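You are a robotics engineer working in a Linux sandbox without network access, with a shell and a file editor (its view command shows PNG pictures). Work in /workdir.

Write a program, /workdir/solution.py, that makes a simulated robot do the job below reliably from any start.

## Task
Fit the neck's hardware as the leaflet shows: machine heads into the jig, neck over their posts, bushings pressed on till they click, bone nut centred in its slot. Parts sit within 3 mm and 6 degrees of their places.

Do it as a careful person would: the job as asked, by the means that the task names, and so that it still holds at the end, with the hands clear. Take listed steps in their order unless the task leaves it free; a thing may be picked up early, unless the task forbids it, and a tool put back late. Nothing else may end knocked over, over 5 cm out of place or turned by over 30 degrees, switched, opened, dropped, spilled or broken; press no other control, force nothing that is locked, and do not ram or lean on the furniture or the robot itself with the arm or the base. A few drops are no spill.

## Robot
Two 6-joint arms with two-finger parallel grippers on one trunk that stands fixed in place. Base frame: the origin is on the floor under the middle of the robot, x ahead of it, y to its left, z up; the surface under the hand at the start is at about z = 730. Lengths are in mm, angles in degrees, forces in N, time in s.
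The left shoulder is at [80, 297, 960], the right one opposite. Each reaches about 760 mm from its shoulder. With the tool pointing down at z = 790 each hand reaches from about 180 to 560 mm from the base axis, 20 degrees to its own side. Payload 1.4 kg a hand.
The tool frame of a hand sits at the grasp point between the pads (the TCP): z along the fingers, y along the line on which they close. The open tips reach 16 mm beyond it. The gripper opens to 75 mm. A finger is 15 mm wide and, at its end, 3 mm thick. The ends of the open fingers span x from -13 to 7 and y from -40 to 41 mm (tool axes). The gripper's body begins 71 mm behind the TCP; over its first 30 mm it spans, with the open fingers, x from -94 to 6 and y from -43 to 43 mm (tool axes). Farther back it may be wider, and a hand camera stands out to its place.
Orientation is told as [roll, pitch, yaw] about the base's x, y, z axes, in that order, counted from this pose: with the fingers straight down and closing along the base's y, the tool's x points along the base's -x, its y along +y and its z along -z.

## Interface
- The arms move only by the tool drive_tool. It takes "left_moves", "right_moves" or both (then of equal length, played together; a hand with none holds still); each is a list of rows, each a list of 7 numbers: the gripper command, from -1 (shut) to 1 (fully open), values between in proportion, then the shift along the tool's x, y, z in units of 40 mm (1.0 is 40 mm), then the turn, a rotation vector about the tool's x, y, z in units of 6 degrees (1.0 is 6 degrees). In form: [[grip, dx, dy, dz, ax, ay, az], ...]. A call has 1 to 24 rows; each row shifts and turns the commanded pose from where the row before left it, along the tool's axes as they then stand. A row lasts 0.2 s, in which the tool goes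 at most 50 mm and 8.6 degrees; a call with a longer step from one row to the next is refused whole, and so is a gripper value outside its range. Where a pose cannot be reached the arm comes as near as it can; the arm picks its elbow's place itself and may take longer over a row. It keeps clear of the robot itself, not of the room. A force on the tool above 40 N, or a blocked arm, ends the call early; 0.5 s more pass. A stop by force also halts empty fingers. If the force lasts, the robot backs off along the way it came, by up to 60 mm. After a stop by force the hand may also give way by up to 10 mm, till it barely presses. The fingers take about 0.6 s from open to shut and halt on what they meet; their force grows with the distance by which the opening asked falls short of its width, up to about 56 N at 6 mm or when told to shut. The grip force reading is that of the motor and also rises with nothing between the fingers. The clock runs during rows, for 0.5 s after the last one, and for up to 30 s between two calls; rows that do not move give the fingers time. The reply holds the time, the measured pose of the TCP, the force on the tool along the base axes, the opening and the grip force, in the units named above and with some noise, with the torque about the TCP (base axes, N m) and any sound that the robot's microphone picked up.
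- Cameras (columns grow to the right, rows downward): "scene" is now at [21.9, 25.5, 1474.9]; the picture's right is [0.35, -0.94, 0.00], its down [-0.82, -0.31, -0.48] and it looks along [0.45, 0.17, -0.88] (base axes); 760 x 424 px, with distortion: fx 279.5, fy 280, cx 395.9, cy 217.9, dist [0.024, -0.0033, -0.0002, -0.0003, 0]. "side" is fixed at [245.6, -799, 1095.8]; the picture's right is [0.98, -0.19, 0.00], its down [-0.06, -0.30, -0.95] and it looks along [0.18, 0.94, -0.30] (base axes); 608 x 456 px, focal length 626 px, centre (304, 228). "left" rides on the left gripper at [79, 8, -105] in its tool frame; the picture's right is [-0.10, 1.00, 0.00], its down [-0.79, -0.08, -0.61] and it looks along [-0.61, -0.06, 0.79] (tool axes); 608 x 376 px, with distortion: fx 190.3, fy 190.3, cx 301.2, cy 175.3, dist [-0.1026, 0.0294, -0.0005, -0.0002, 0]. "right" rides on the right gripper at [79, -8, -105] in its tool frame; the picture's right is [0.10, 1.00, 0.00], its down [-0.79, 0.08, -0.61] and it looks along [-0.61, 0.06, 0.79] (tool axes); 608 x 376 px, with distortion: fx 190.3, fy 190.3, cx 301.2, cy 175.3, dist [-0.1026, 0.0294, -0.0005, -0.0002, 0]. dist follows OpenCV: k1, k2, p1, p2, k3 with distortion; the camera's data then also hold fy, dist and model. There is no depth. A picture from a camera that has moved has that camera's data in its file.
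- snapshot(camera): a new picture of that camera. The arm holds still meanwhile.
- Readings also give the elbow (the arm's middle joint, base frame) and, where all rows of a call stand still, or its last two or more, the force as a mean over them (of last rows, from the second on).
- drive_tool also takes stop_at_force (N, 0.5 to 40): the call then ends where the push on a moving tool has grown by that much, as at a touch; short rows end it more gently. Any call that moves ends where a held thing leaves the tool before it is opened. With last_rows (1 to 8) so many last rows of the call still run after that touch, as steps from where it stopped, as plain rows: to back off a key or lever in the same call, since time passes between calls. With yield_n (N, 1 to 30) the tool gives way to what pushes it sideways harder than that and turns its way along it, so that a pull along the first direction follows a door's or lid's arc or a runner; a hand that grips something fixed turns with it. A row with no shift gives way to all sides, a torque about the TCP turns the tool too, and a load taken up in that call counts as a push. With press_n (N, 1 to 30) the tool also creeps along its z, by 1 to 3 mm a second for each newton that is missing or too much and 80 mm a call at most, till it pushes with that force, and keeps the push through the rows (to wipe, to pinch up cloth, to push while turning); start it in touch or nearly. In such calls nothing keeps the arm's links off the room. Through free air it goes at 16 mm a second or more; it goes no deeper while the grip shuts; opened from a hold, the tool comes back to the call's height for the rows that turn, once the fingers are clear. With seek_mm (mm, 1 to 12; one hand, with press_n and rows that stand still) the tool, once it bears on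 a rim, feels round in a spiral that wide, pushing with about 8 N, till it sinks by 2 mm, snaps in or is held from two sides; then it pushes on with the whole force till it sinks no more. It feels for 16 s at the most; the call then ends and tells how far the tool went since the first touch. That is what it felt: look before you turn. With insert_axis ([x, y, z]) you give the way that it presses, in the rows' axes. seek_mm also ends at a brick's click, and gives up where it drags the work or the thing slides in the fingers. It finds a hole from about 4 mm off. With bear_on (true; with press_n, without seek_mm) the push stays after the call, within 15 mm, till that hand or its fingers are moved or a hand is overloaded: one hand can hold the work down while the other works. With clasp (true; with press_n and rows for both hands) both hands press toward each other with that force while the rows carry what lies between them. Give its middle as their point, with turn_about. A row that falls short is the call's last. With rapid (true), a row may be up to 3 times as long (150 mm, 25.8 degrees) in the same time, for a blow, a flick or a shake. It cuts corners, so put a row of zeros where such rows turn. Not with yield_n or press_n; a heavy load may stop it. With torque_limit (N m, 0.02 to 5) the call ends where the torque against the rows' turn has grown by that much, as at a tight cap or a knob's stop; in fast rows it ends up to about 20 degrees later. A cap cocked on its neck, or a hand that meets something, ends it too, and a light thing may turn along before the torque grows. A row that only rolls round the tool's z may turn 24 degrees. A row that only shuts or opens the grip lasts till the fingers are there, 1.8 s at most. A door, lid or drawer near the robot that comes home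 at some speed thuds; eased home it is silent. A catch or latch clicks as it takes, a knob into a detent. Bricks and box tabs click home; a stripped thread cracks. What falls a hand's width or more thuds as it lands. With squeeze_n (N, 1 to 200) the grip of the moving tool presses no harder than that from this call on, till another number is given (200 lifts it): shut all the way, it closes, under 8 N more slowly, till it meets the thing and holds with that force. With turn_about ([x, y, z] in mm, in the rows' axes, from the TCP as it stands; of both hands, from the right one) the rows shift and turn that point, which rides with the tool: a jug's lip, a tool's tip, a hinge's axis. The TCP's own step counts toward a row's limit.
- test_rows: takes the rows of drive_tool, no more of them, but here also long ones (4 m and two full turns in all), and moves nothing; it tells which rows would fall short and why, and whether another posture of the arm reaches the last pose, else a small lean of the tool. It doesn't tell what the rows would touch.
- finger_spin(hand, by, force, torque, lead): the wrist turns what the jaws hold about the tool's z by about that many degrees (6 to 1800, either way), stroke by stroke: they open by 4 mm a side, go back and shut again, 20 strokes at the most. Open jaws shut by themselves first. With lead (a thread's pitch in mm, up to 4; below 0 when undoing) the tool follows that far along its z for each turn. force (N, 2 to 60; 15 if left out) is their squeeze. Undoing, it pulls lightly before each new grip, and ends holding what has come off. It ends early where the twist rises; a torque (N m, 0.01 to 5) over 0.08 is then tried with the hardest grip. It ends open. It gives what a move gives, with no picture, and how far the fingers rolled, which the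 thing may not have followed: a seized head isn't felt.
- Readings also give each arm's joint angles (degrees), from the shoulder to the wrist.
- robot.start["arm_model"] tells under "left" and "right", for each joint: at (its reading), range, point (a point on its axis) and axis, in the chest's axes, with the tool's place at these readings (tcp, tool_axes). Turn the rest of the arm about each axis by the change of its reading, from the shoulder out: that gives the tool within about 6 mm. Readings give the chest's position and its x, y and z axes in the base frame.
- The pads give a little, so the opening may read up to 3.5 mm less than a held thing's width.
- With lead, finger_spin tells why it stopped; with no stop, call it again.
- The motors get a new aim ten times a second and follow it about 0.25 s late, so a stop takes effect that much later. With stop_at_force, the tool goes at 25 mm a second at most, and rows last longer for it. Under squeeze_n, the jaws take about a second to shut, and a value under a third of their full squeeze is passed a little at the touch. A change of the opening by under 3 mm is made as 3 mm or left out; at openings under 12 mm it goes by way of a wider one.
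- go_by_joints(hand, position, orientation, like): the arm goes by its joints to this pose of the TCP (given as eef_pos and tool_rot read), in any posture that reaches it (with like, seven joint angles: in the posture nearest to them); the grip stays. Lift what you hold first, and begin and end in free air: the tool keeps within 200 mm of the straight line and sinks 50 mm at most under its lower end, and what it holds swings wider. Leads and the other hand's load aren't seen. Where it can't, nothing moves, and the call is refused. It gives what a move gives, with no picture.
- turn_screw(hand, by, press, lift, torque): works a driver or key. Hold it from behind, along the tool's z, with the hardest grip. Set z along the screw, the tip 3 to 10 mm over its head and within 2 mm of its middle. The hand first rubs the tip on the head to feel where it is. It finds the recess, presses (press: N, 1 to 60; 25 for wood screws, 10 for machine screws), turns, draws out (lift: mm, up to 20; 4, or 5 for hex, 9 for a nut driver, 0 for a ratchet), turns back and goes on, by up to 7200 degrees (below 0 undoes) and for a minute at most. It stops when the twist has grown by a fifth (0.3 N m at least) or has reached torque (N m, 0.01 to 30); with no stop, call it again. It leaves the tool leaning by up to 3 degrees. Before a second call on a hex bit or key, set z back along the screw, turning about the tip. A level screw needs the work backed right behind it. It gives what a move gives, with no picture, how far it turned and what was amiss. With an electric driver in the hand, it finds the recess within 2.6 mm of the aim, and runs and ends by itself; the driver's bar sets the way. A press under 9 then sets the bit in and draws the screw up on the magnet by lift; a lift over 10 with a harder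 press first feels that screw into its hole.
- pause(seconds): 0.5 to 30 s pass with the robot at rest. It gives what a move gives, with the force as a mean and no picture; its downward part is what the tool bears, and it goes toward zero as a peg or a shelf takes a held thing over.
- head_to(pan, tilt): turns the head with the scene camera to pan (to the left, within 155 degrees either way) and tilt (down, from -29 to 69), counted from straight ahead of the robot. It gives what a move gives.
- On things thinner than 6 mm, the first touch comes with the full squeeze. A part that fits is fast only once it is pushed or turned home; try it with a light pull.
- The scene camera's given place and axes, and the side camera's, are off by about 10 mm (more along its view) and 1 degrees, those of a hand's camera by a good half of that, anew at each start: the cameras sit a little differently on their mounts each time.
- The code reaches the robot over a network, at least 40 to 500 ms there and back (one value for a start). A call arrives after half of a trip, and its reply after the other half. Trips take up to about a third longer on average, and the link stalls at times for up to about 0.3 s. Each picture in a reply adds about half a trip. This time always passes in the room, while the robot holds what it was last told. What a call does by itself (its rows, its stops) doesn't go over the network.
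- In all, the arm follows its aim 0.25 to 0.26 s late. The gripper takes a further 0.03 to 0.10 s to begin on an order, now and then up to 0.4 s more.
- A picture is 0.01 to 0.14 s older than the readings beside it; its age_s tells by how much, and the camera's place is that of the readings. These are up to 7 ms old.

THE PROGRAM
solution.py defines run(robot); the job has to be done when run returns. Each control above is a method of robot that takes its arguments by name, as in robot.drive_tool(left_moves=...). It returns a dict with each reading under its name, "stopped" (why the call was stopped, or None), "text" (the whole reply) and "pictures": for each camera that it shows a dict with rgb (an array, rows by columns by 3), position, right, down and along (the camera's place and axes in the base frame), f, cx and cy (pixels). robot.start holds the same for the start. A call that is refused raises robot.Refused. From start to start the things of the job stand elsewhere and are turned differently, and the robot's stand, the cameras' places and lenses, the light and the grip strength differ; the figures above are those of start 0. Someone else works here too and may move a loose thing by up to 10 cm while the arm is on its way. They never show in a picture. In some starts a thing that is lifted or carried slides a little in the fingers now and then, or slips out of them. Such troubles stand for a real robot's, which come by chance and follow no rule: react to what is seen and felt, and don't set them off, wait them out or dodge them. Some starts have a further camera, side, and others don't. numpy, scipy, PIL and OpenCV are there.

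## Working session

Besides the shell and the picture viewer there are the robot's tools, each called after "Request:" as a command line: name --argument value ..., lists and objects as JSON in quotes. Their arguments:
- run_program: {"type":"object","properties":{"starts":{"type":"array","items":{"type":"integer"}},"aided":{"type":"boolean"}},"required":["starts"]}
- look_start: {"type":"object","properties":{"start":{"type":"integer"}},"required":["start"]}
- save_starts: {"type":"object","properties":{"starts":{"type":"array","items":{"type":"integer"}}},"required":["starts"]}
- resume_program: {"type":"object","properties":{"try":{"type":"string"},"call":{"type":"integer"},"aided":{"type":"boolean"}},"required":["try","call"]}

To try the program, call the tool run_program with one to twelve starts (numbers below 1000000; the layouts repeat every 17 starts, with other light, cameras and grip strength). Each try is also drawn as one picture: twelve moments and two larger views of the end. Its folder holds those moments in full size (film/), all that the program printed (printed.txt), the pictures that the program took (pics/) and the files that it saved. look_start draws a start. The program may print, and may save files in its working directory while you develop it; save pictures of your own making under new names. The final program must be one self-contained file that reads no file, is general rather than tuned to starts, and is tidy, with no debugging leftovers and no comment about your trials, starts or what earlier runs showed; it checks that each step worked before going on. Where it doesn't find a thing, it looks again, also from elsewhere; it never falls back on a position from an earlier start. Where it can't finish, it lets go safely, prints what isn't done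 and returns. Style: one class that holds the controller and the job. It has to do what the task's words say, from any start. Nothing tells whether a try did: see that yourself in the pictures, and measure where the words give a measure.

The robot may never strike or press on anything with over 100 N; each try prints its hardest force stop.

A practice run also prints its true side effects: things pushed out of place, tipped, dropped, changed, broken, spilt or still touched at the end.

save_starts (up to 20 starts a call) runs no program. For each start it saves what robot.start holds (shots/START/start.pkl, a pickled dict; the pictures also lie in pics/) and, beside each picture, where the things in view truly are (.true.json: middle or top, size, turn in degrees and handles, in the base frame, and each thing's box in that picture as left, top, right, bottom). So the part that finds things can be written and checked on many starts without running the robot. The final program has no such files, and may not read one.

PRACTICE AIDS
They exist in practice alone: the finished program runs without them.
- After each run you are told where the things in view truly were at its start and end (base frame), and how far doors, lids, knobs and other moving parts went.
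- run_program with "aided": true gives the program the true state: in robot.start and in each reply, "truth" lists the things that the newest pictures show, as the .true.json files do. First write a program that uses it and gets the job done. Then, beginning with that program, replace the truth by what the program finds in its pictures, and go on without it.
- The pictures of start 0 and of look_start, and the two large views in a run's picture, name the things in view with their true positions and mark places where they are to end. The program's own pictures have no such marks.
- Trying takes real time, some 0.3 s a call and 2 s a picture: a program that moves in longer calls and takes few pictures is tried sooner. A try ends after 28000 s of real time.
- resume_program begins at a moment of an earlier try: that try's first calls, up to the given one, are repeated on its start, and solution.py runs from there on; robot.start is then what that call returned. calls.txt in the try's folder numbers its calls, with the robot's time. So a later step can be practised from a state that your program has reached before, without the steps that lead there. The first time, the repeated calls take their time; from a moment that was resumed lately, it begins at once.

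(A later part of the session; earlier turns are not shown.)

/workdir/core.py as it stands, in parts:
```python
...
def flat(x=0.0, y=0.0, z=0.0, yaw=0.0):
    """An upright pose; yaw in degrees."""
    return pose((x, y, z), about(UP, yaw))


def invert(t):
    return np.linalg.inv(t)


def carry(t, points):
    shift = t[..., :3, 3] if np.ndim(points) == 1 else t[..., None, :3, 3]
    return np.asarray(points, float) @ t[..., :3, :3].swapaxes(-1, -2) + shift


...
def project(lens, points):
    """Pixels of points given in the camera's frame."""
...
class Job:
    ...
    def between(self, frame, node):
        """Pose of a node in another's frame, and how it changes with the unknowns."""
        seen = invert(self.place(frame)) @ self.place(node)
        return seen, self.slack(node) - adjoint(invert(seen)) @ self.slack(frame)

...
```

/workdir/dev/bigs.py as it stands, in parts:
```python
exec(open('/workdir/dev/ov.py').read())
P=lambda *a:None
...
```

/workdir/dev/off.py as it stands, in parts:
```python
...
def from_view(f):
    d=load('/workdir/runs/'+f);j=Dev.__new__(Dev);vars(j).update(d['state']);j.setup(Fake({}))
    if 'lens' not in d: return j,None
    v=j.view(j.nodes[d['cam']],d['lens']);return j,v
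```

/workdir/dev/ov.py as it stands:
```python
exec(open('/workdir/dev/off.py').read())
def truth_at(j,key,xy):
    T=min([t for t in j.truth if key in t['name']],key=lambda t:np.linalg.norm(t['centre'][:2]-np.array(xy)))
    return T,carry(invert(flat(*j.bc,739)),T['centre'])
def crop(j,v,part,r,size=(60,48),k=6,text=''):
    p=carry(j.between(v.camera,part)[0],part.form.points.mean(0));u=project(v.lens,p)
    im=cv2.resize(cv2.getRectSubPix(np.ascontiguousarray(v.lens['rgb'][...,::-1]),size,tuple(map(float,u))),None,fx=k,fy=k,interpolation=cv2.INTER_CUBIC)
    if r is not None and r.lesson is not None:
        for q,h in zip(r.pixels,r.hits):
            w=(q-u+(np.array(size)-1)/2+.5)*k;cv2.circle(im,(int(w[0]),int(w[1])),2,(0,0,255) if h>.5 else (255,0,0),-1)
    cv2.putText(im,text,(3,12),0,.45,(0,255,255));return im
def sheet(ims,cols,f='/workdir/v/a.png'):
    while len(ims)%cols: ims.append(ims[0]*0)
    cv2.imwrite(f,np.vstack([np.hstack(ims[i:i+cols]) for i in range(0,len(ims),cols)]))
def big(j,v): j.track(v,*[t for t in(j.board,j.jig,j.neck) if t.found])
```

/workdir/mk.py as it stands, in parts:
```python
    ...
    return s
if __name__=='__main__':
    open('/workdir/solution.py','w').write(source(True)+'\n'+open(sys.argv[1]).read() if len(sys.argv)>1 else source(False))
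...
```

Request:
run_program --starts '[141,142,143,144,145,146,147,148,149,150]' --aided true

```text
start 141: the program ran to its end; ended at 475 s after 201 calls; force stops 0; side effects: none; picture: runs/054_start141/film.png
truly, at the start (base frame, mm): maple guitar neck middle [326.0, 97.0, 765.0], turned -90.0 degrees; treble machine head middle [420.0, 27.0, 757.0], turned -86.0 degrees; treble machine head middle [420.0, -24.0, 757.0], turned -95.0 degrees; treble machine head middle [420.0, -79.0, 757.0], turned -88.0 degrees; bass machine head middle [420.0, -130.0, 757.0], turned -86.0 degrees; bass machine head middle [420.0, -185.0, 757.0], turned -95.0 degrees; bass machine head middle [416.0, -267.0, 757.0], turned 98.0 degrees; bone string nut middle [423.0, 220.0, 752.0], turned -90.0 degrees; brass bushing middle [402.0, 162.0, 752.0], turned 90.0 degrees; brass bushing middle [402.0, 122.0, 752.0], turned 90.0 degrees; brass bushing middle [402.0, 82.0, 752.0], turned 90.0 degrees; brass bushing middle [444.0, 162.0, 752.0], turned 90.0 degrees; brass bushing middle [444.0, 122.0, 752.0], turned 90.0 degrees; brass bushing middle [444.0, 82.0, 752.0], turned 90.0 degrees; green job board middle [444.0, 100.0, 741.0], turned -90.0 degrees; headstock jig middle [540.0, 106.0, 758.0], turned -90.0 degrees
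truly, at the end (base frame, mm): maple guitar neck middle [326.0, 97.0, 765.0], turned -90.0 degrees; treble machine head middle [503.0, -109.0, 772.0], turned -90.0 degrees; treble machine head middle [503.0, -145.0, 772.0], turned -90.0 degrees; treble machine head middle [504.0, -182.0, 772.0], turned -90.0 degrees; bass machine head middle [577.0, -108.0, 772.0], turned -90.0 degrees; bass machine head middle [582.0, -145.0, 770.0], turned -90.0 degrees; bass machine head middle [416.0, -267.0, 757.0], turned 98.0 degrees; bone string nut middle [423.0, 220.0, 752.0], turned -90.0 degrees; brass bushing middle [402.0, 162.0, 752.0], turned 90.0 degrees; brass bushing middle [402.0, 122.0, 752.0], turned 90.0 degrees; brass bushing middle [402.0, 82.0, 752.0], turned 90.0 degrees; brass bushing middle [444.0, 162.0, 752.0], turned 90.0 degrees; brass bushing middle [444.0, 122.0, 752.0], turned 90.0 degrees; brass bushing middle [444.0, 82.0, 752.0], turned 90.0 degrees; green job board middle [444.0, 100.0, 741.0], turned -90.0 degrees; headstock jig middle [540.0, 106.0, 758.0], turned -90.0 degrees
gave up 'not found in 7 stations'

start 142: the program ran to its end; ended at 133 s after 50 calls; force stops 0; side effects: none; picture: runs/054_start142/film.png
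truly, at the start (base frame, mm): maple guitar neck middle [326.0, 97.0, 765.0], turned -90.0 degrees; treble machine head middle [420.0, 27.0, 757.0], turned -86.0 degrees; treble machine head middle [420.0, -24.0, 757.0], turned -95.0 degrees; treble machine head middle [420.0, -79.0, 757.0], turned -88.0 degrees; bass machine head middle [420.0, -130.0, 757.0], turned -86.0 degrees; bass machine head middle [420.0, -186.0, 757.0], turned -95.0 degrees; bass machine head middle [373.0, -286.0, 753.0], turned 171.0 degrees; bone string nut middle [423.0, 220.0, 752.0], turned -90.0 degrees; brass bushing middle [402.0, 162.0, 752.0], turned 90.0 degrees; brass bushing middle [402.0, 122.0, 752.0], turned 90.0 degrees; brass bushing middle [402.0, 82.0, 752.0], turned 90.0 degrees; brass bushing middle [444.0, 162.0, 752.0], turned 90.0 degrees; brass bushing middle [444.0, 122.0, 752.0], turned 90.0 degrees; brass bushing middle [444.0, 82.0, 752.0], turned 90.0 degrees; green job board middle [444.0, 100.0, 741.0], turned -90.0 degrees; headstock jig middle [540.0, 106.0, 758.0], turned -90.0 degrees
truly, at the end (base frame, mm): maple guitar neck middle [326.0, 97.0, 765.0], turned -90.0 degrees; treble machine head middle [420.0, 27.0, 757.0], turned -86.0 degrees; treble machine head middle [418.0, -24.0, 757.0], turned -95.0 degrees; treble machine head middle [432.0, -32.0, 752.0], turned -22.0 degrees; bass machine head middle [420.0, -130.0, 757.0], turned -86.0 degrees; bass machine head middle [420.0, -186.0, 757.0], turned -95.0 degrees; bass machine head middle [373.0, -286.0, 753.0], turned 171.0 degrees; bone string nut middle [423.0, 220.0, 752.0], turned -90.0 degrees; brass bushing middle [402.0, 162.0, 752.0], turned 90.0 degrees; brass bushing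 middle [402.0, 122.0, 752.0], turned 90.0 degrees; brass bushing middle [402.0, 82.0, 752.0], turned 90.0 degrees; brass bushing middle [444.0, 162.0, 752.0], turned 90.0 degrees; brass bushing middle [444.0, 122.0, 752.0], turned 90.0 degrees; brass bushing middle [444.0, 82.0, 752.0], turned 90.0 degrees; headstock jig middle [540.0, 106.0, 758.0], turned -90.0 degrees; green job board middle [444.0, 100.0, 741.0], turned -90.0 degrees
gave up no way to carry a machine head

start 143: the program ran to its end; ended at 166 s after 70 calls; force stops 0; side effects: none; picture: runs/054_start143/film.png
truly, at the start (base frame, mm): maple guitar neck middle [426.0, 197.0, 765.0], turned -90.0 degrees; treble machine head middle [498.0, 133.0, 757.0], turned 166.0 degrees; treble machine head middle [520.0, 76.0, 757.0], turned -95.0 degrees; treble machine head middle [537.0, 17.0, 757.0], turned -79.0 degrees; bass machine head middle [520.0, -30.0, 757.0], turned -86.0 degrees; bass machine head middle [447.0, -193.0, 748.0], turned -116.0 degrees; bass machine head middle [520.0, -136.0, 757.0], turned -88.0 degrees; bone string nut middle [523.0, 320.0, 752.0], turned -90.0 degrees; brass bushing middle [502.0, 262.0, 752.0], turned 90.0 degrees; brass bushing middle [502.0, 222.0, 752.0], turned 90.0 degrees; brass bushing middle [502.0, 182.0, 752.0], turned 90.0 degrees; brass bushing middle [544.0, 262.0, 752.0], turned 90.0 degrees; brass bushing middle [544.0, 222.0, 752.0], turned 90.0 degrees; brass bushing middle [544.0, 182.0, 752.0], turned 90.0 degrees; green job board middle [544.0, 200.0, 741.0], turned -90.0 degrees; headstock jig middle [640.0, 206.0, 758.0], turned -90.0 degrees
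truly, at the end (base frame, mm): maple guitar neck middle [426.0, 197.0, 765.0], turned -90.0 degrees; treble machine head middle [498.0, 133.0, 757.0], turned 166.0 degrees; treble machine head middle [520.0, 76.0, 757.0], turned -95.0 degrees; treble machine head middle [516.0, 259.0, 757.0], turned -21.0 degrees; bass machine head middle [520.0, -30.0, 757.0], turned -86.0 degrees; bass machine head middle [447.0, -193.0, 748.0], turned -116.0 degrees; bass machine head middle [520.0, -136.0, 757.0], turned -88.0 degrees; bone string nut middle [523.0, 320.0, 752.0], turned -90.0 degrees; brass bushing middle [504.0, 253.0, 749.0], turned -52.0 degrees; brass bushing middle [502.0, 222.0, 752.0], turned 90.0 degrees; brass bushing middle [502.0, 182.0, 752.0], turned 90.0 degrees; brass bushing middle [544.0, 262.0, 752.0], turned 90.0 degrees; brass bushing middle [544.0, 222.0, 752.0], turned 90.0 degrees; brass bushing middle [544.0, 182.0, 752.0], turned 90.0 degrees; green job board middle [544.0, 200.0, 741.0], turned -90.0 degrees; headstock jig middle [640.0, 206.0, 758.0], turned -90.0 degrees
gave up 'not found in 7 stations'

start 144: the program ran to its end; ended at 1290 s after 650 calls; force stops 0; side effects: none; picture: runs/054_start144/film.png
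truly, at the start (base frame, mm): maple guitar neck middle [426.0, 247.0, 765.0], turned -90.0 degrees; treble machine head middle [507.0, 181.0, 757.0], turned 125.0 degrees; treble machine head middle [520.0, 126.0, 757.0], turned -95.0 degrees; treble machine head middle [547.0, 58.0, 757.0], turned -134.0 degrees; bass machine head middle [435.0, -141.0, 752.0], turned -145.0 degrees; bass machine head middle [505.0, -41.0, 757.0], turned -29.0 degrees; bass machine head middle [502.0, -115.0, 757.0], turned -134.0 degrees; bone string nut middle [523.0, 370.0, 752.0], turned -90.0 degrees; brass bushing middle [502.0, 312.0, 752.0], turned 90.0 degrees; brass bushing middle [502.0, 272.0, 752.0], turned 90.0 degrees; brass bushing middle [502.0, 232.0, 752.0], turned 90.0 degrees; brass bushing middle [544.0, 312.0, 752.0], turned 90.0 degrees; brass bushing middle [544.0, 272.0, 752.0], turned 90.0 degrees; brass bushing middle [544.0, 232.0, 752.0], turned 90.0 degrees; green job board middle [544.0, 250.0, 741.0], turned -90.0 degrees; headstock jig middle [640.0, 256.0, 758.0], turned -90.0 degrees
truly, at the end (base frame, mm): maple guitar neck middle [614.0, 247.0, 777.0], turned -95.0 degrees; treble machine head middle [555.0, -28.0, 772.0], turned -94.0 degrees; treble machine head middle [561.0, 46.0, 772.0], turned -94.0 degrees; treble machine head middle [558.0, 9.0, 772.0], turned -94.0 degrees; bass machine head middle [632.0, 3.0, 772.0], turned -94.0 degrees; bass machine head middle [629.0, -34.0, 772.0], turned -94.0 degrees; bass machine head middle [635.0, 40.0, 772.0], turned -94.0 degrees; bone string nut middle [603.0, 100.0, 789.0], turned -94.0 degrees; brass bushing middle [571.0, -27.0, 778.0], turned 52.0 degrees; brass bushing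 middle [574.0, 10.0, 778.0], turned 61.0 degrees; brass bushing middle [616.0, 6.0, 778.0], turned 57.0 degrees; brass bushing middle [577.0, 47.0, 778.0], turned 69.0 degrees; brass bushing middle [613.0, -30.0, 778.0], turned 48.0 degrees; brass bushing middle [619.0, 43.0, 778.0], turned 71.0 degrees; green job board middle [544.0, 250.0, 741.0], turned -90.0 degrees; yellow power plug middle [643.0, -299.0, 736.0], turned 92.0 degrees

start 145: the program ran to its end; ended at 224 s after 90 calls; force stops 0; side effects: none; picture: runs/054_start145/film.png
truly, at the start (base frame, mm): maple guitar neck middle [276.0, 97.0, 765.0], turned -90.0 degrees; treble machine head middle [370.0, 27.0, 757.0], turned -86.0 degrees; treble machine head middle [370.0, -24.0, 757.0], turned -95.0 degrees; treble machine head middle [370.0, -79.0, 757.0], turned -88.0 degrees; bass machine head middle [375.0, -135.0, 757.0], turned 138.0 degrees; bass machine head middle [280.0, -285.0, 753.0], turned 172.0 degrees; bass machine head middle [357.0, -235.0, 757.0], turned -74.0 degrees; bone string nut middle [373.0, 220.0, 752.0], turned -90.0 degrees; brass bushing middle [352.0, 162.0, 752.0], turned 90.0 degrees; brass bushing middle [352.0, 122.0, 752.0], turned 90.0 degrees; brass bushing middle [352.0, 82.0, 752.0], turned 90.0 degrees; brass bushing middle [394.0, 162.0, 752.0], turned 90.0 degrees; brass bushing middle [394.0, 122.0, 752.0], turned 90.0 degrees; brass bushing middle [394.0, 82.0, 752.0], turned 90.0 degrees; green job board middle [394.0, 100.0, 741.0], turned -90.0 degrees; headstock jig middle [490.0, 106.0, 758.0], turned -90.0 degrees
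truly, at the end (base frame, mm): maple guitar neck middle [276.0, 97.0, 765.0], turned -90.0 degrees; treble machine head middle [426.0, -50.0, 747.0], turned 118.0 degrees; treble machine head middle [370.0, -24.0, 757.0], turned -95.0 degrees; treble machine head middle [453.0, -109.0, 772.0], turned -89.0 degrees; bass machine head middle [375.0, -135.0, 757.0], turned 138.0 degrees; bass machine head middle [280.0, -285.0, 753.0], turned 172.0 degrees; bass machine head middle [357.0, -235.0, 757.0], turned -74.0 degrees; bone string nut middle [373.0, 220.0, 752.0], turned -90.0 degrees; brass bushing middle [352.0, 162.0, 752.0], turned 90.0 degrees; brass bushing middle [352.0, 122.0, 752.0], turned 90.0 degrees; brass bushing middle [352.0, 82.0, 752.0], turned 90.0 degrees; brass bushing middle [394.0, 162.0, 752.0], turned 90.0 degrees; brass bushing middle [394.0, 122.0, 752.0], turned 90.0 degrees; brass bushing middle [394.0, 82.0, 752.0], turned 90.0 degrees; green job board middle [394.0, 100.0, 741.0], turned -90.0 degrees; headstock jig middle [490.0, 106.0, 758.0], turned -90.0 degrees
gave up 'not found in 7 stations'

start 146: the program ran to its end; ended at 825 s after 401 calls; force stops 0; side effects: none; picture: runs/054_start146/film.png
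truly, at the start (base frame, mm): maple guitar neck middle [326.0, 147.0, 765.0], turned -90.0 degrees; treble machine head middle [420.0, 77.0, 757.0], turned -86.0 degrees; treble machine head middle [420.0, 26.0, 757.0], turned -95.0 degrees; treble machine head middle [420.0, -29.0, 757.0], turned -88.0 degrees; bass machine head middle [420.0, -80.0, 757.0], turned -86.0 degrees; bass machine head middle [420.0, -135.0, 757.0], turned -95.0 degrees; bass machine head middle [377.0, -218.0, 757.0], turned 83.0 degrees; bone string nut middle [423.0, 270.0, 752.0], turned -90.0 degrees; brass bushing middle [402.0, 212.0, 752.0], turned 90.0 degrees; brass bushing middle [402.0, 172.0, 752.0], turned 90.0 degrees; brass bushing middle [402.0, 132.0, 752.0], turned 90.0 degrees; brass bushing middle [444.0, 212.0, 752.0], turned 90.0 degrees; brass bushing middle [444.0, 172.0, 752.0], turned 90.0 degrees; brass bushing middle [444.0, 132.0, 752.0], turned 90.0 degrees; green job board middle [444.0, 150.0, 741.0], turned -90.0 degrees; headstock jig middle [540.0, 156.0, 758.0], turned -90.0 degrees
truly, at the end (base frame, mm): maple guitar neck middle [539.0, 147.0, 777.0], turned -90.0 degrees; treble machine head middle [503.0, -94.0, 772.0], turned -92.0 degrees; treble machine head middle [503.0, -132.0, 772.0], turned -89.0 degrees; treble machine head middle [503.0, -58.0, 772.0], turned -89.0 degrees; bass machine head middle [577.0, -58.0, 772.0], turned -91.0 degrees; bass machine head middle [577.0, -95.0, 772.0], turned -90.0 degrees; bass machine head middle [577.0, -132.0, 772.0], turned -91.0 degrees; bone string nut middle [423.0, 270.0, 752.0], turned -90.0 degrees; brass bushing middle [402.0, 212.0, 752.0], turned 90.0 degrees; brass bushing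 middle [402.0, 172.0, 752.0], turned 90.0 degrees; brass bushing middle [402.0, 132.0, 752.0], turned 90.0 degrees; brass bushing middle [444.0, 212.0, 752.0], turned 90.0 degrees; brass bushing middle [444.0, 172.0, 752.0], turned 90.0 degrees; brass bushing middle [558.0, -40.0, 785.0], turned 90.0 degrees; headstock jig middle [540.0, 156.0, 758.0], turned -90.0 degrees; green job board middle [444.0, 150.0, 741.0], turned -90.0 degrees
gave up 'not found in 7 stations'

start 147: the program ran to its end; ended at 1609 s after 821 calls; force stops 0; side effects: none; picture: runs/054_start147/film.png
truly, at the start (base frame, mm): maple guitar neck middle [326.0, 97.0, 765.0], turned -90.0 degrees; treble machine head middle [435.0, 45.0, 757.0], turned 80.0 degrees; treble machine head middle [420.0, -24.0, 757.0], turned -95.0 degrees; treble machine head middle [408.0, -75.0, 757.0], turned 86.0 degrees; bass machine head middle [420.0, -130.0, 757.0], turned -86.0 degrees; bass machine head middle [420.0, -186.0, 757.0], turned -95.0 degrees; bass machine head middle [336.0, -268.0, 757.0], turned 104.0 degrees; bone string nut middle [423.0, 220.0, 752.0], turned -90.0 degrees; brass bushing middle [402.0, 162.0, 752.0], turned 90.0 degrees; brass bushing middle [402.0, 122.0, 752.0], turned 90.0 degrees; brass bushing middle [402.0, 82.0, 752.0], turned 90.0 degrees; brass bushing middle [444.0, 162.0, 752.0], turned 90.0 degrees; brass bushing middle [444.0, 122.0, 752.0], turned 90.0 degrees; brass bushing middle [444.0, 82.0, 752.0], turned 90.0 degrees; green job board middle [444.0, 100.0, 741.0], turned -90.0 degrees; headstock jig middle [540.0, 106.0, 758.0], turned -90.0 degrees
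truly, at the end (base frame, mm): maple guitar neck middle [541.0, 98.0, 777.0], turned -90.0 degrees; treble machine head middle [504.0, -144.0, 772.0], turned -90.0 degrees; treble machine head middle [504.0, -107.0, 772.0], turned -89.0 degrees; treble machine head middle [505.0, -181.0, 772.0], turned -90.0 degrees; bass machine head middle [578.0, -107.0, 772.0], turned -90.0 degrees; bass machine head middle [579.0, -144.0, 772.0], turned -90.0 degrees; bass machine head middle [579.0, -181.0, 772.0], turned -90.0 degrees; bone string nut middle [541.0, -50.0, 789.0], turned -90.0 degrees; brass bushing middle [521.0, -105.0, 778.0], turned 61.0 degrees; brass bushing middle [521.0, -142.0, 778.0], turned 60.0 degrees; brass bushing middle [563.0, -105.0, 778.0], turned 65.0 degrees; brass bushing middle [521.0, -179.0, 778.0], turned 40.0 degrees; brass bushing middle [563.0, -179.0, 778.0], turned 60.0 degrees; brass bushing middle [563.0, -142.0, 778.0], turned 85.0 degrees; yellow power plug middle [543.0, -449.0, 736.0], turned 92.0 degrees; white power plug middle [582.0, -414.0, 736.0], turned 91.0 degrees

start 148: the program ran to its end; ended at 935 s after 450 calls; force stops 0; side effects: none; picture: runs/054_start148/film.png
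truly, at the start (base frame, mm): maple guitar neck middle [276.0, 247.0, 765.0], turned -90.0 degrees; treble machine head middle [370.0, 177.0, 757.0], turned -86.0 degrees; treble machine head middle [370.0, 126.0, 757.0], turned -95.0 degrees; treble machine head middle [401.0, 35.0, 757.0], turned -144.0 degrees; bass machine head middle [388.0, -39.0, 757.0], turned -123.0 degrees; bass machine head middle [381.0, -141.0, 752.0], turned -176.0 degrees; bass machine head middle [285.0, -96.0, 757.0], turned -90.0 degrees; bone string nut middle [373.0, 370.0, 752.0], turned -90.0 degrees; brass bushing middle [352.0, 312.0, 752.0], turned 90.0 degrees; brass bushing middle [352.0, 272.0, 752.0], turned 90.0 degrees; brass bushing middle [352.0, 232.0, 752.0], turned 90.0 degrees; brass bushing middle [394.0, 312.0, 752.0], turned 90.0 degrees; brass bushing middle [394.0, 272.0, 752.0], turned 90.0 degrees; brass bushing middle [394.0, 232.0, 752.0], turned 90.0 degrees; green job board middle [394.0, 250.0, 741.0], turned -90.0 degrees; headstock jig middle [490.0, 256.0, 758.0], turned -90.0 degrees
truly, at the end (base frame, mm): maple guitar neck middle [489.0, 246.0, 777.0], turned -90.0 degrees; treble machine head middle [453.0, 4.0, 772.0], turned -90.0 degrees; treble machine head middle [453.0, 41.0, 772.0], turned -90.0 degrees; treble machine head middle [453.0, -33.0, 772.0], turned -90.0 degrees; bass machine head middle [527.0, 5.0, 772.0], turned -88.0 degrees; bass machine head middle [527.0, -32.0, 772.0], turned -89.0 degrees; bass machine head middle [527.0, 41.0, 772.0], turned -90.0 degrees; bone string nut middle [373.0, 370.0, 752.0], turned -90.0 degrees; brass bushing middle [352.0, 312.0, 752.0], turned 90.0 degrees; brass bushing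 middle [352.0, 272.0, 752.0], turned 90.0 degrees; brass bushing middle [511.0, 44.0, 778.0], turned 83.0 degrees; brass bushing middle [394.0, 312.0, 752.0], turned 90.0 degrees; brass bushing middle [516.0, -17.0, 785.0], turned 70.0 degrees; brass bushing middle [511.0, 7.0, 778.0], turned 87.0 degrees; green job board middle [394.0, 250.0, 741.0], turned -90.0 degrees; yellow power plug middle [493.0, -299.0, 736.0], turned 92.0 degrees
gave up 'not found in 7 stations'

start 149: the program ran to its end; ended at 472 s after 268 calls; force stops 0; side effects: none; picture: runs/054_start149/film.png
truly, at the start (base frame, mm): maple guitar neck middle [376.0, 97.0, 765.0], turned -90.0 degrees; treble machine head middle [470.0, 27.0, 757.0], turned -86.0 degrees; treble machine head middle [470.0, -24.0, 757.0], turned -95.0 degrees; treble machine head middle [470.0, -79.0, 757.0], turned -88.0 degrees; bass machine head middle [470.0, -130.0, 757.0], turned -86.0 degrees; bass machine head middle [473.0, -196.0, 757.0], turned -128.0 degrees; bass machine head middle [394.0, -270.0, 757.0], turned 144.0 degrees; bone string nut middle [473.0, 220.0, 752.0], turned -90.0 degrees; brass bushing middle [452.0, 162.0, 752.0], turned 90.0 degrees; brass bushing middle [452.0, 122.0, 752.0], turned 90.0 degrees; brass bushing middle [452.0, 82.0, 752.0], turned 90.0 degrees; brass bushing middle [494.0, 162.0, 752.0], turned 90.0 degrees; brass bushing middle [494.0, 122.0, 752.0], turned 90.0 degrees; brass bushing middle [494.0, 82.0, 752.0], turned 90.0 degrees; green job board middle [494.0, 100.0, 741.0], turned -90.0 degrees
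truly, at the end (base frame, mm): maple guitar neck middle [574.0, 96.0, 777.0], turned -93.0 degrees; treble machine head middle [524.0, -182.0, 772.0], turned -92.0 degrees; treble machine head middle [528.0, -108.0, 772.0], turned -92.0 degrees; treble machine head middle [526.0, -145.0, 772.0], turned -92.0 degrees; bass machine head middle [602.0, -111.0, 772.0], turned -93.0 degrees; bass machine head middle [600.0, -148.0, 772.0], turned -93.0 degrees; bass machine head middle [598.0, -185.0, 772.0], turned -92.0 degrees; bone string nut middle [473.0, 220.0, 752.0], turned -90.0 degrees; brass bushing middle [452.0, 162.0, 752.0], turned 90.0 degrees; brass bushing middle [452.0, 122.0, 752.0], turned 90.0 degrees; brass bushing middle [452.0, 82.0, 752.0], turned 90.0 degrees; brass bushing middle [494.0, 162.0, 752.0], turned 90.0 degrees; brass bushing middle [494.0, 122.0, 752.0], turned 90.0 degrees; brass bushing middle [556.0, -71.0, 784.0], turned -71.0 degrees; headstock jig middle [574.0, 104.0, 758.0], turned -93.0 degrees; green job board middle [494.0, 100.0, 741.0], turned -90.0 degrees
gave up 'not found in 7 stations'

start 150: the program ran to its end; ended at 293 s after 119 calls; force stops 0; side effects: none; picture: runs/054_start150/film.png
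truly, at the start (base frame, mm): maple guitar neck middle [376.0, 97.0, 765.0], turned -90.0 degrees; treble machine head middle [470.0, 27.0, 757.0], turned -86.0 degrees; treble machine head middle [470.0, -24.0, 757.0], turned -95.0 degrees; treble machine head middle [470.0, -79.0, 757.0], turned -88.0 degrees; bass machine head middle [470.0, -130.0, 757.0], turned -86.0 degrees; bass machine head middle [474.0, -226.0, 757.0], turned -95.0 degrees; bass machine head middle [382.0, -285.0, 753.0], turned 150.0 degrees; bone string nut middle [473.0, 220.0, 752.0], turned -90.0 degrees; brass bushing middle [452.0, 162.0, 752.0], turned 90.0 degrees; brass bushing middle [452.0, 122.0, 752.0], turned 90.0 degrees; brass bushing middle [452.0, 82.0, 752.0], turned 90.0 degrees; brass bushing middle [494.0, 162.0, 752.0], turned 90.0 degrees; brass bushing middle [494.0, 122.0, 752.0], turned 90.0 degrees; brass bushing middle [494.0, 82.0, 752.0], turned 90.0 degrees; green job board middle [494.0, 100.0, 741.0], turned -90.0 degrees; headstock jig middle [590.0, 106.0, 758.0], turned -90.0 degrees
truly, at the end (base frame, mm): maple guitar neck middle [376.0, 97.0, 765.0], turned -90.0 degrees; treble machine head middle [488.0, -118.0, 746.0], turned -112.0 degrees; treble machine head middle [536.0, -107.0, 771.0], turned -92.0 degrees; treble machine head middle [537.0, -145.0, 772.0], turned -90.0 degrees; bass machine head middle [469.0, -130.0, 757.0], turned -85.0 degrees; bass machine head middle [474.0, -226.0, 757.0], turned -95.0 degrees; bass machine head middle [382.0, -285.0, 753.0], turned 149.0 degrees; bone string nut middle [473.0, 220.0, 752.0], turned -90.0 degrees; brass bushing middle [452.0, 162.0, 752.0], turned 90.0 degrees; brass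 bushing middle [452.0, 122.0, 752.0], turned 90.0 degrees; brass bushing middle [452.0, 82.0, 752.0], turned 90.0 degrees; brass bushing middle [494.0, 162.0, 752.0], turned 90.0 degrees; brass bushing middle [494.0, 122.0, 752.0], turned 90.0 degrees; brass bushing middle [494.0, 82.0, 752.0], turned 90.0 degrees; yellow power plug middle [593.0, -449.0, 736.0], turned 92.0 degrees; white power plug middle [632.0, -414.0, 736.0], turned 91.0 degrees
gave up 'not found in 7 stations'
```

```bash
cd /workdir; for d in runs/054_*; do echo "== $d"; grep -E "DROPPED|LANDED|STANDUP|^TROUBLE|FINISHED|^(Key|Runtime)Error" $d/log.txt | grep -v "TROUBLE dropped" | cut -c1-150 | uniq | awk 'NR<=16'; done
```

```text
== runs/054_start141
DROPPED treb11 row 7 [73.6 -206.0 54.4 y-179.9 l0.2]
LANDED treb11 view 10 err [61.1 32.9 52.1] true treb [440.0, -141.0, 760.0] y154.0 l12
DROPPED bass10 row 12 [117.3 -245.6 64.1 y-0.3 l0.2]
LANDED bass10 view 44 err [-4.8 -2.2 51.4] true bass [582.0, -145.0, 770.0] y-90.0 l22
KeyError: 'not found in 7 stations'
== runs/054_start142
TROUBLE the right arm was stopped: None call 34 view 9
STANDUP bass11/side [-4.1 -153.9 -0.0 y-112.4 l0.0] err [ -0.1 -35.9   5.5] true treb [432.0, -32.0, 752.0] y-22.0 l90
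    j.work();j.finish();P('FINISHED')
RuntimeError: no way to carry a machine head
== runs/054_start143
DROPPED treb12 row 14 [-37.0 161.2 63.3 y-130.9 l0.6]
LANDED treb12 view 10 err [-17.5  89.7  63.9] true treb [516.0, 259.0, 757.0] y-21.0 l0
KeyError: 'not found in 7 stations'
== runs/054_start144
DROPPED treb12 row 5 [15.6 -172.9 63.0 y175.8 l0.1]
LANDED treb12 view 18 err [ 20.2 -48.   63.7] true treb [523.0, 124.0, 757.0] y-94.0 l0
DROPPED bush18 row 6 [27.1 -89.0 81.3 y-7.0 l0.4]
LANDED bush18 view 85 err [ 15.2 -62.   81.3] true bras [556.0, 223.0, 744.0] y89.0 l0
DROPPED bush15 row 8 [-6.4 -114.9 82.8 y-10.7 l0.2]
LANDED bush15 view 119 err [ -2.5 -18.   82.8] true bras [540.0, 153.0, 744.0] y80.0 l0
FINISHED
== runs/054_start145
DROPPED treb13 row 9 [72.7 -238.1 61.8 y180.0 l0.2]
LANDED treb13 view 17 err [ -2.3 -31.1  47.4] true treb [453.0, -109.0, 772.0] y-89.0 l0
KeyError: 'not found in 7 stations'
== runs/054_start146
TROUBLE a machine head is not where it was call 45 view 13
DROPPED bass10 row 8 [73.9 -257.0 64.7 y-1.8 l0.6]
LANDED bass10 view 36 err [ 30.8 -15.5  50.5] true treb [503.0, -94.0, 772.0] y-92.0 l0
DROPPED bass9 row 6 [30.3 -281.5 64.5 y-38.7 l2.8]
LANDED bass9 view 58 err [  6.3 -11.   55.4] true treb [480.0, -132.0, 766.0] y-86.0 l38
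TROUBLE the fingers did not close on a machine head call 267 view 67
DROPPED bush19 row 13 [117.9 -207.9 79.7 y-14.0 l0.2]
LANDED bush19 view 98 err [  3.9 -17.6  38.7] true bras [558.0, -40.0, 785.0] y90.0 l67
KeyError: 'not found in 7 stations'
== runs/054_start147
DROPPED treb11 row 20 [6.5 -232.5 66.2 y-91.2 l10.7]
LANDED treb11 view 28 err [-5.8 -8.5 68.5] true treb [460.0, -137.0, 757.0] y-1.0 l0
DROPPED bush20 row 10 [88.9 -192.9 78.5 y-22.9 l0.6]
LANDED bush20 view 85 err [ 40.3 -76.9  78.5] true bras [493.0, -16.0, 744.0] y77.0 l0
TROUBLE the fingers do not get round a bushing call 335 view 91
TROUBLE the fingers do not get round a bushing call 360 view 96
TROUBLE the fingers do not get round a bushing call 390 view 101
TROUBLE the fingers do not get round a bushing call 416 view 106
TROUBLE the fingers do not get round a bushing call 445 view 111
TROUBLE the fingers do not get round a bushing call 476 view 116
TROUBLE the fingers do not get round a bushing call 504 view 121
DROPPED bush16 row 9 [68.3 -157.9 76.9 y-21.6 l0.5]
LANDED bush16 view 133 err [-49.9  84.3  42.9] true bras [562.0, -142.0, 778.0] y85.0 l0
FINISHED
== runs/054_start148
DROPPED treb14 row 9 [71.3 -202.6 66.1 y-179.8 l0.4]
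LANDED treb14 view 10 err [45.  10.4 67.9] true treb [401.0, 35.0, 757.0] y-144.0 l0
STANDUP bass14/side [47.8 -149.6 0.0 y-75.5 l0.0] err [ 21.9 -28.6   6.5] true treb [422.0, 113.0, 751.0] y149.0 l90
DROPPED treb12 row 4 [26.8 -236.0 64.1 y135.9 l1.5]
LANDED treb12 view 32 err [  7.3 -12.   64.7] true treb [401.0, 36.0, 757.0] y-143.0 l0
DROPPED bass10 row 4 [36.9 -262.7 64.9 y-18.5 l0.3]
LANDED bass10 view 48 err [-7.5 13.4 50.4] true treb [453.0, -33.0, 772.0] y-90.0 l0
DROPPED bush16 row 17 [117.6 -279.8 76.6 y-44.5 l0.4]
LANDED bush16 view 100 err [ -4.4 -12.8  35.6] true bras [516.0, -17.0, 785.0] y70.0 l67
KeyError: 'not found in 7 stations'
== runs/054_start149
DROPPED bush20 row 11 [92.8 -203.0 82.5 y-31.8 l0.8]
LANDED bush20 view 65 err [ 31.1 -32.4  42.5] true bras [556.0, -71.0, 784.0] y-71.0 l180
KeyError: 'not found in 7 stations'
== runs/054_start150
DROPPED treb13 row 10 [56.7 -277.1 67.1 y178.2 l0.1]
LANDED treb13 view 26 err [ -2.6 -33.9  52.8] true treb [537.0, -145.0, 772.0] y-90.0 l0
KeyError: 'not found in 7 stations'
```

```bash
cd /workdir; cat dev/off.py; cat > /tmp/t3.py <<'EOF'
exec(open('/workdir/dev/ov.py').read())
P=lambda *a:None
def at(f,xyz,size=(130,90),k=4):
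    j,v=from_view(f)
    p=carry(invert(flat(*j.bc,739)),xyz)
    u=project(v.lens,carry(j.between(v.camera,j.board)[0],p))
    im=cv2.resize(cv2.getRectSubPix(np.ascontiguousarray(v.lens['rgb'][...,::-1]),size,tuple(map(float,u))),None,fx=k,fy=k,interpolation=cv2.INTER_CUBIC)
    T=min(j.truth,key=lambda t:np.linalg.norm(np.array(t['centre'])-xyz));print(f,T)
    cv2.putText(im,f,(3,12),0,.45,(0,255,255));return im
if __name__=='__main__':
  ims=[at('054_start%d/im/%03d.pkl'%(s,n),np.array(c,float)) for s,n,c in
     ((141,44,(582,-145,770)),(142,11,(432,-32,752)),(143,11,(516,259,757)),(145,17,(426,-50,747)),(150,26,(488,-118,746)),(146,98,(558,-40,785)),(148,100,(516,-17,785)),(149,65,(556,-71,784)),(147,86,(493,-16,744)))]
  sheet(ims,3)
EOF
python /tmp/t3.py
```

```text
import sys,pickle,json,glob,os
os.makedirs('/tmp/off',exist_ok=True)
sys.path.insert(0,'/workdir');import mk;src=mk.source(True)
os.chdir('/tmp/off');exec(src)
class Fake:
    class Refused(Exception): pass
    def __init__(s,start): s.start=start
def from_start(k):
    st=pickle.load(open(f'/workdir/shots/{k}/start.pkl','rb'));j=Dev(Fake(st));j.truth=json.load(open(f'/workdir/shots/{k}/pics/000_scene.true.json'))['things'];return j
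def from_view(f):
    d=load('/workdir/runs/'+f);j=Dev.__new__(Dev);vars(j).update(d['state']);j.setup(Fake({}))
    if 'lens' not in d: return j,None
    v=j.view(j.nodes[d['cam']],d['lens']);return j,v
054_start141/im/044.pkl {'name': 'bass machine head', 'centre': [582.0, -145.0, 770.0], 'size': [24.0, 50.0, 37.0], 'yaw': -90.0, 'tilt': 22, 'foot_top_z': [743.0, 796.0]}
054_start142/im/011.pkl {'name': 'treble machine head', 'centre': [432.0, -32.0, 752.0], 'size': [24.0, 50.0, 37.0], 'yaw': -22.0, 'tilt': 90, 'foot_top_z': [739.0, 766.0]}
054_start143/im/011.pkl {'name': 'treble machine head', 'centre': [516.0, 259.0, 757.0], 'size': [24.0, 50.0, 37.0], 'yaw': -21.0, 'tilt': 0, 'foot_top_z': [739.0, 776.0]}
054_start145/im/017.pkl {'name': 'treble machine head', 'centre': [426.0, -50.0, 747.0], 'size': [24.0, 50.0, 37.0], 'yaw': 118.0, 'tilt': 120, 'foot_top_z': [721.0, 774.0]}
054_start150/im/026.pkl {'name': 'treble machine head', 'centre': [488.0, -118.0, 746.0], 'size': [24.0, 50.0, 37.0], 'yaw': -112.0, 'tilt': 145, 'foot_top_z': [716.0, 776.0]}
054_start146/im/098.pkl {'name': 'brass bushing', 'centre': [558.0, -40.0, 785.0], 'size': [15.0, 15.0, 10.0], 'yaw': 90.0, 'tilt': 67, 'foot_top_z': [774.0, 796.0]}
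054_start148/im/100.pkl {'name': 'brass bushing', 'centre': [516.0, -17.0, 785.0], 'size': [15.0, 15.0, 10.0], 'yaw': 70.0, 'tilt': 67, 'foot_top_z': [774.0, 796.0]}
054_start149/im/065.pkl {'name': 'brass bushing', 'centre': [556.0, -71.0, 784.0], 'size': [15.0, 15.0, 10.0], 'yaw': -71.0, 'tilt': 180, 'foot_top_z': [779.0, 789.0]}
054_start147/im/086.pkl {'name': 'brass bushing', 'centre': [493.0, -16.0, 744.0], 'size': [15.0, 15.0, 10.0], 'yaw': 77.0, 'tilt': 0, 'foot_top_z': [739.0, 749.0]}
```

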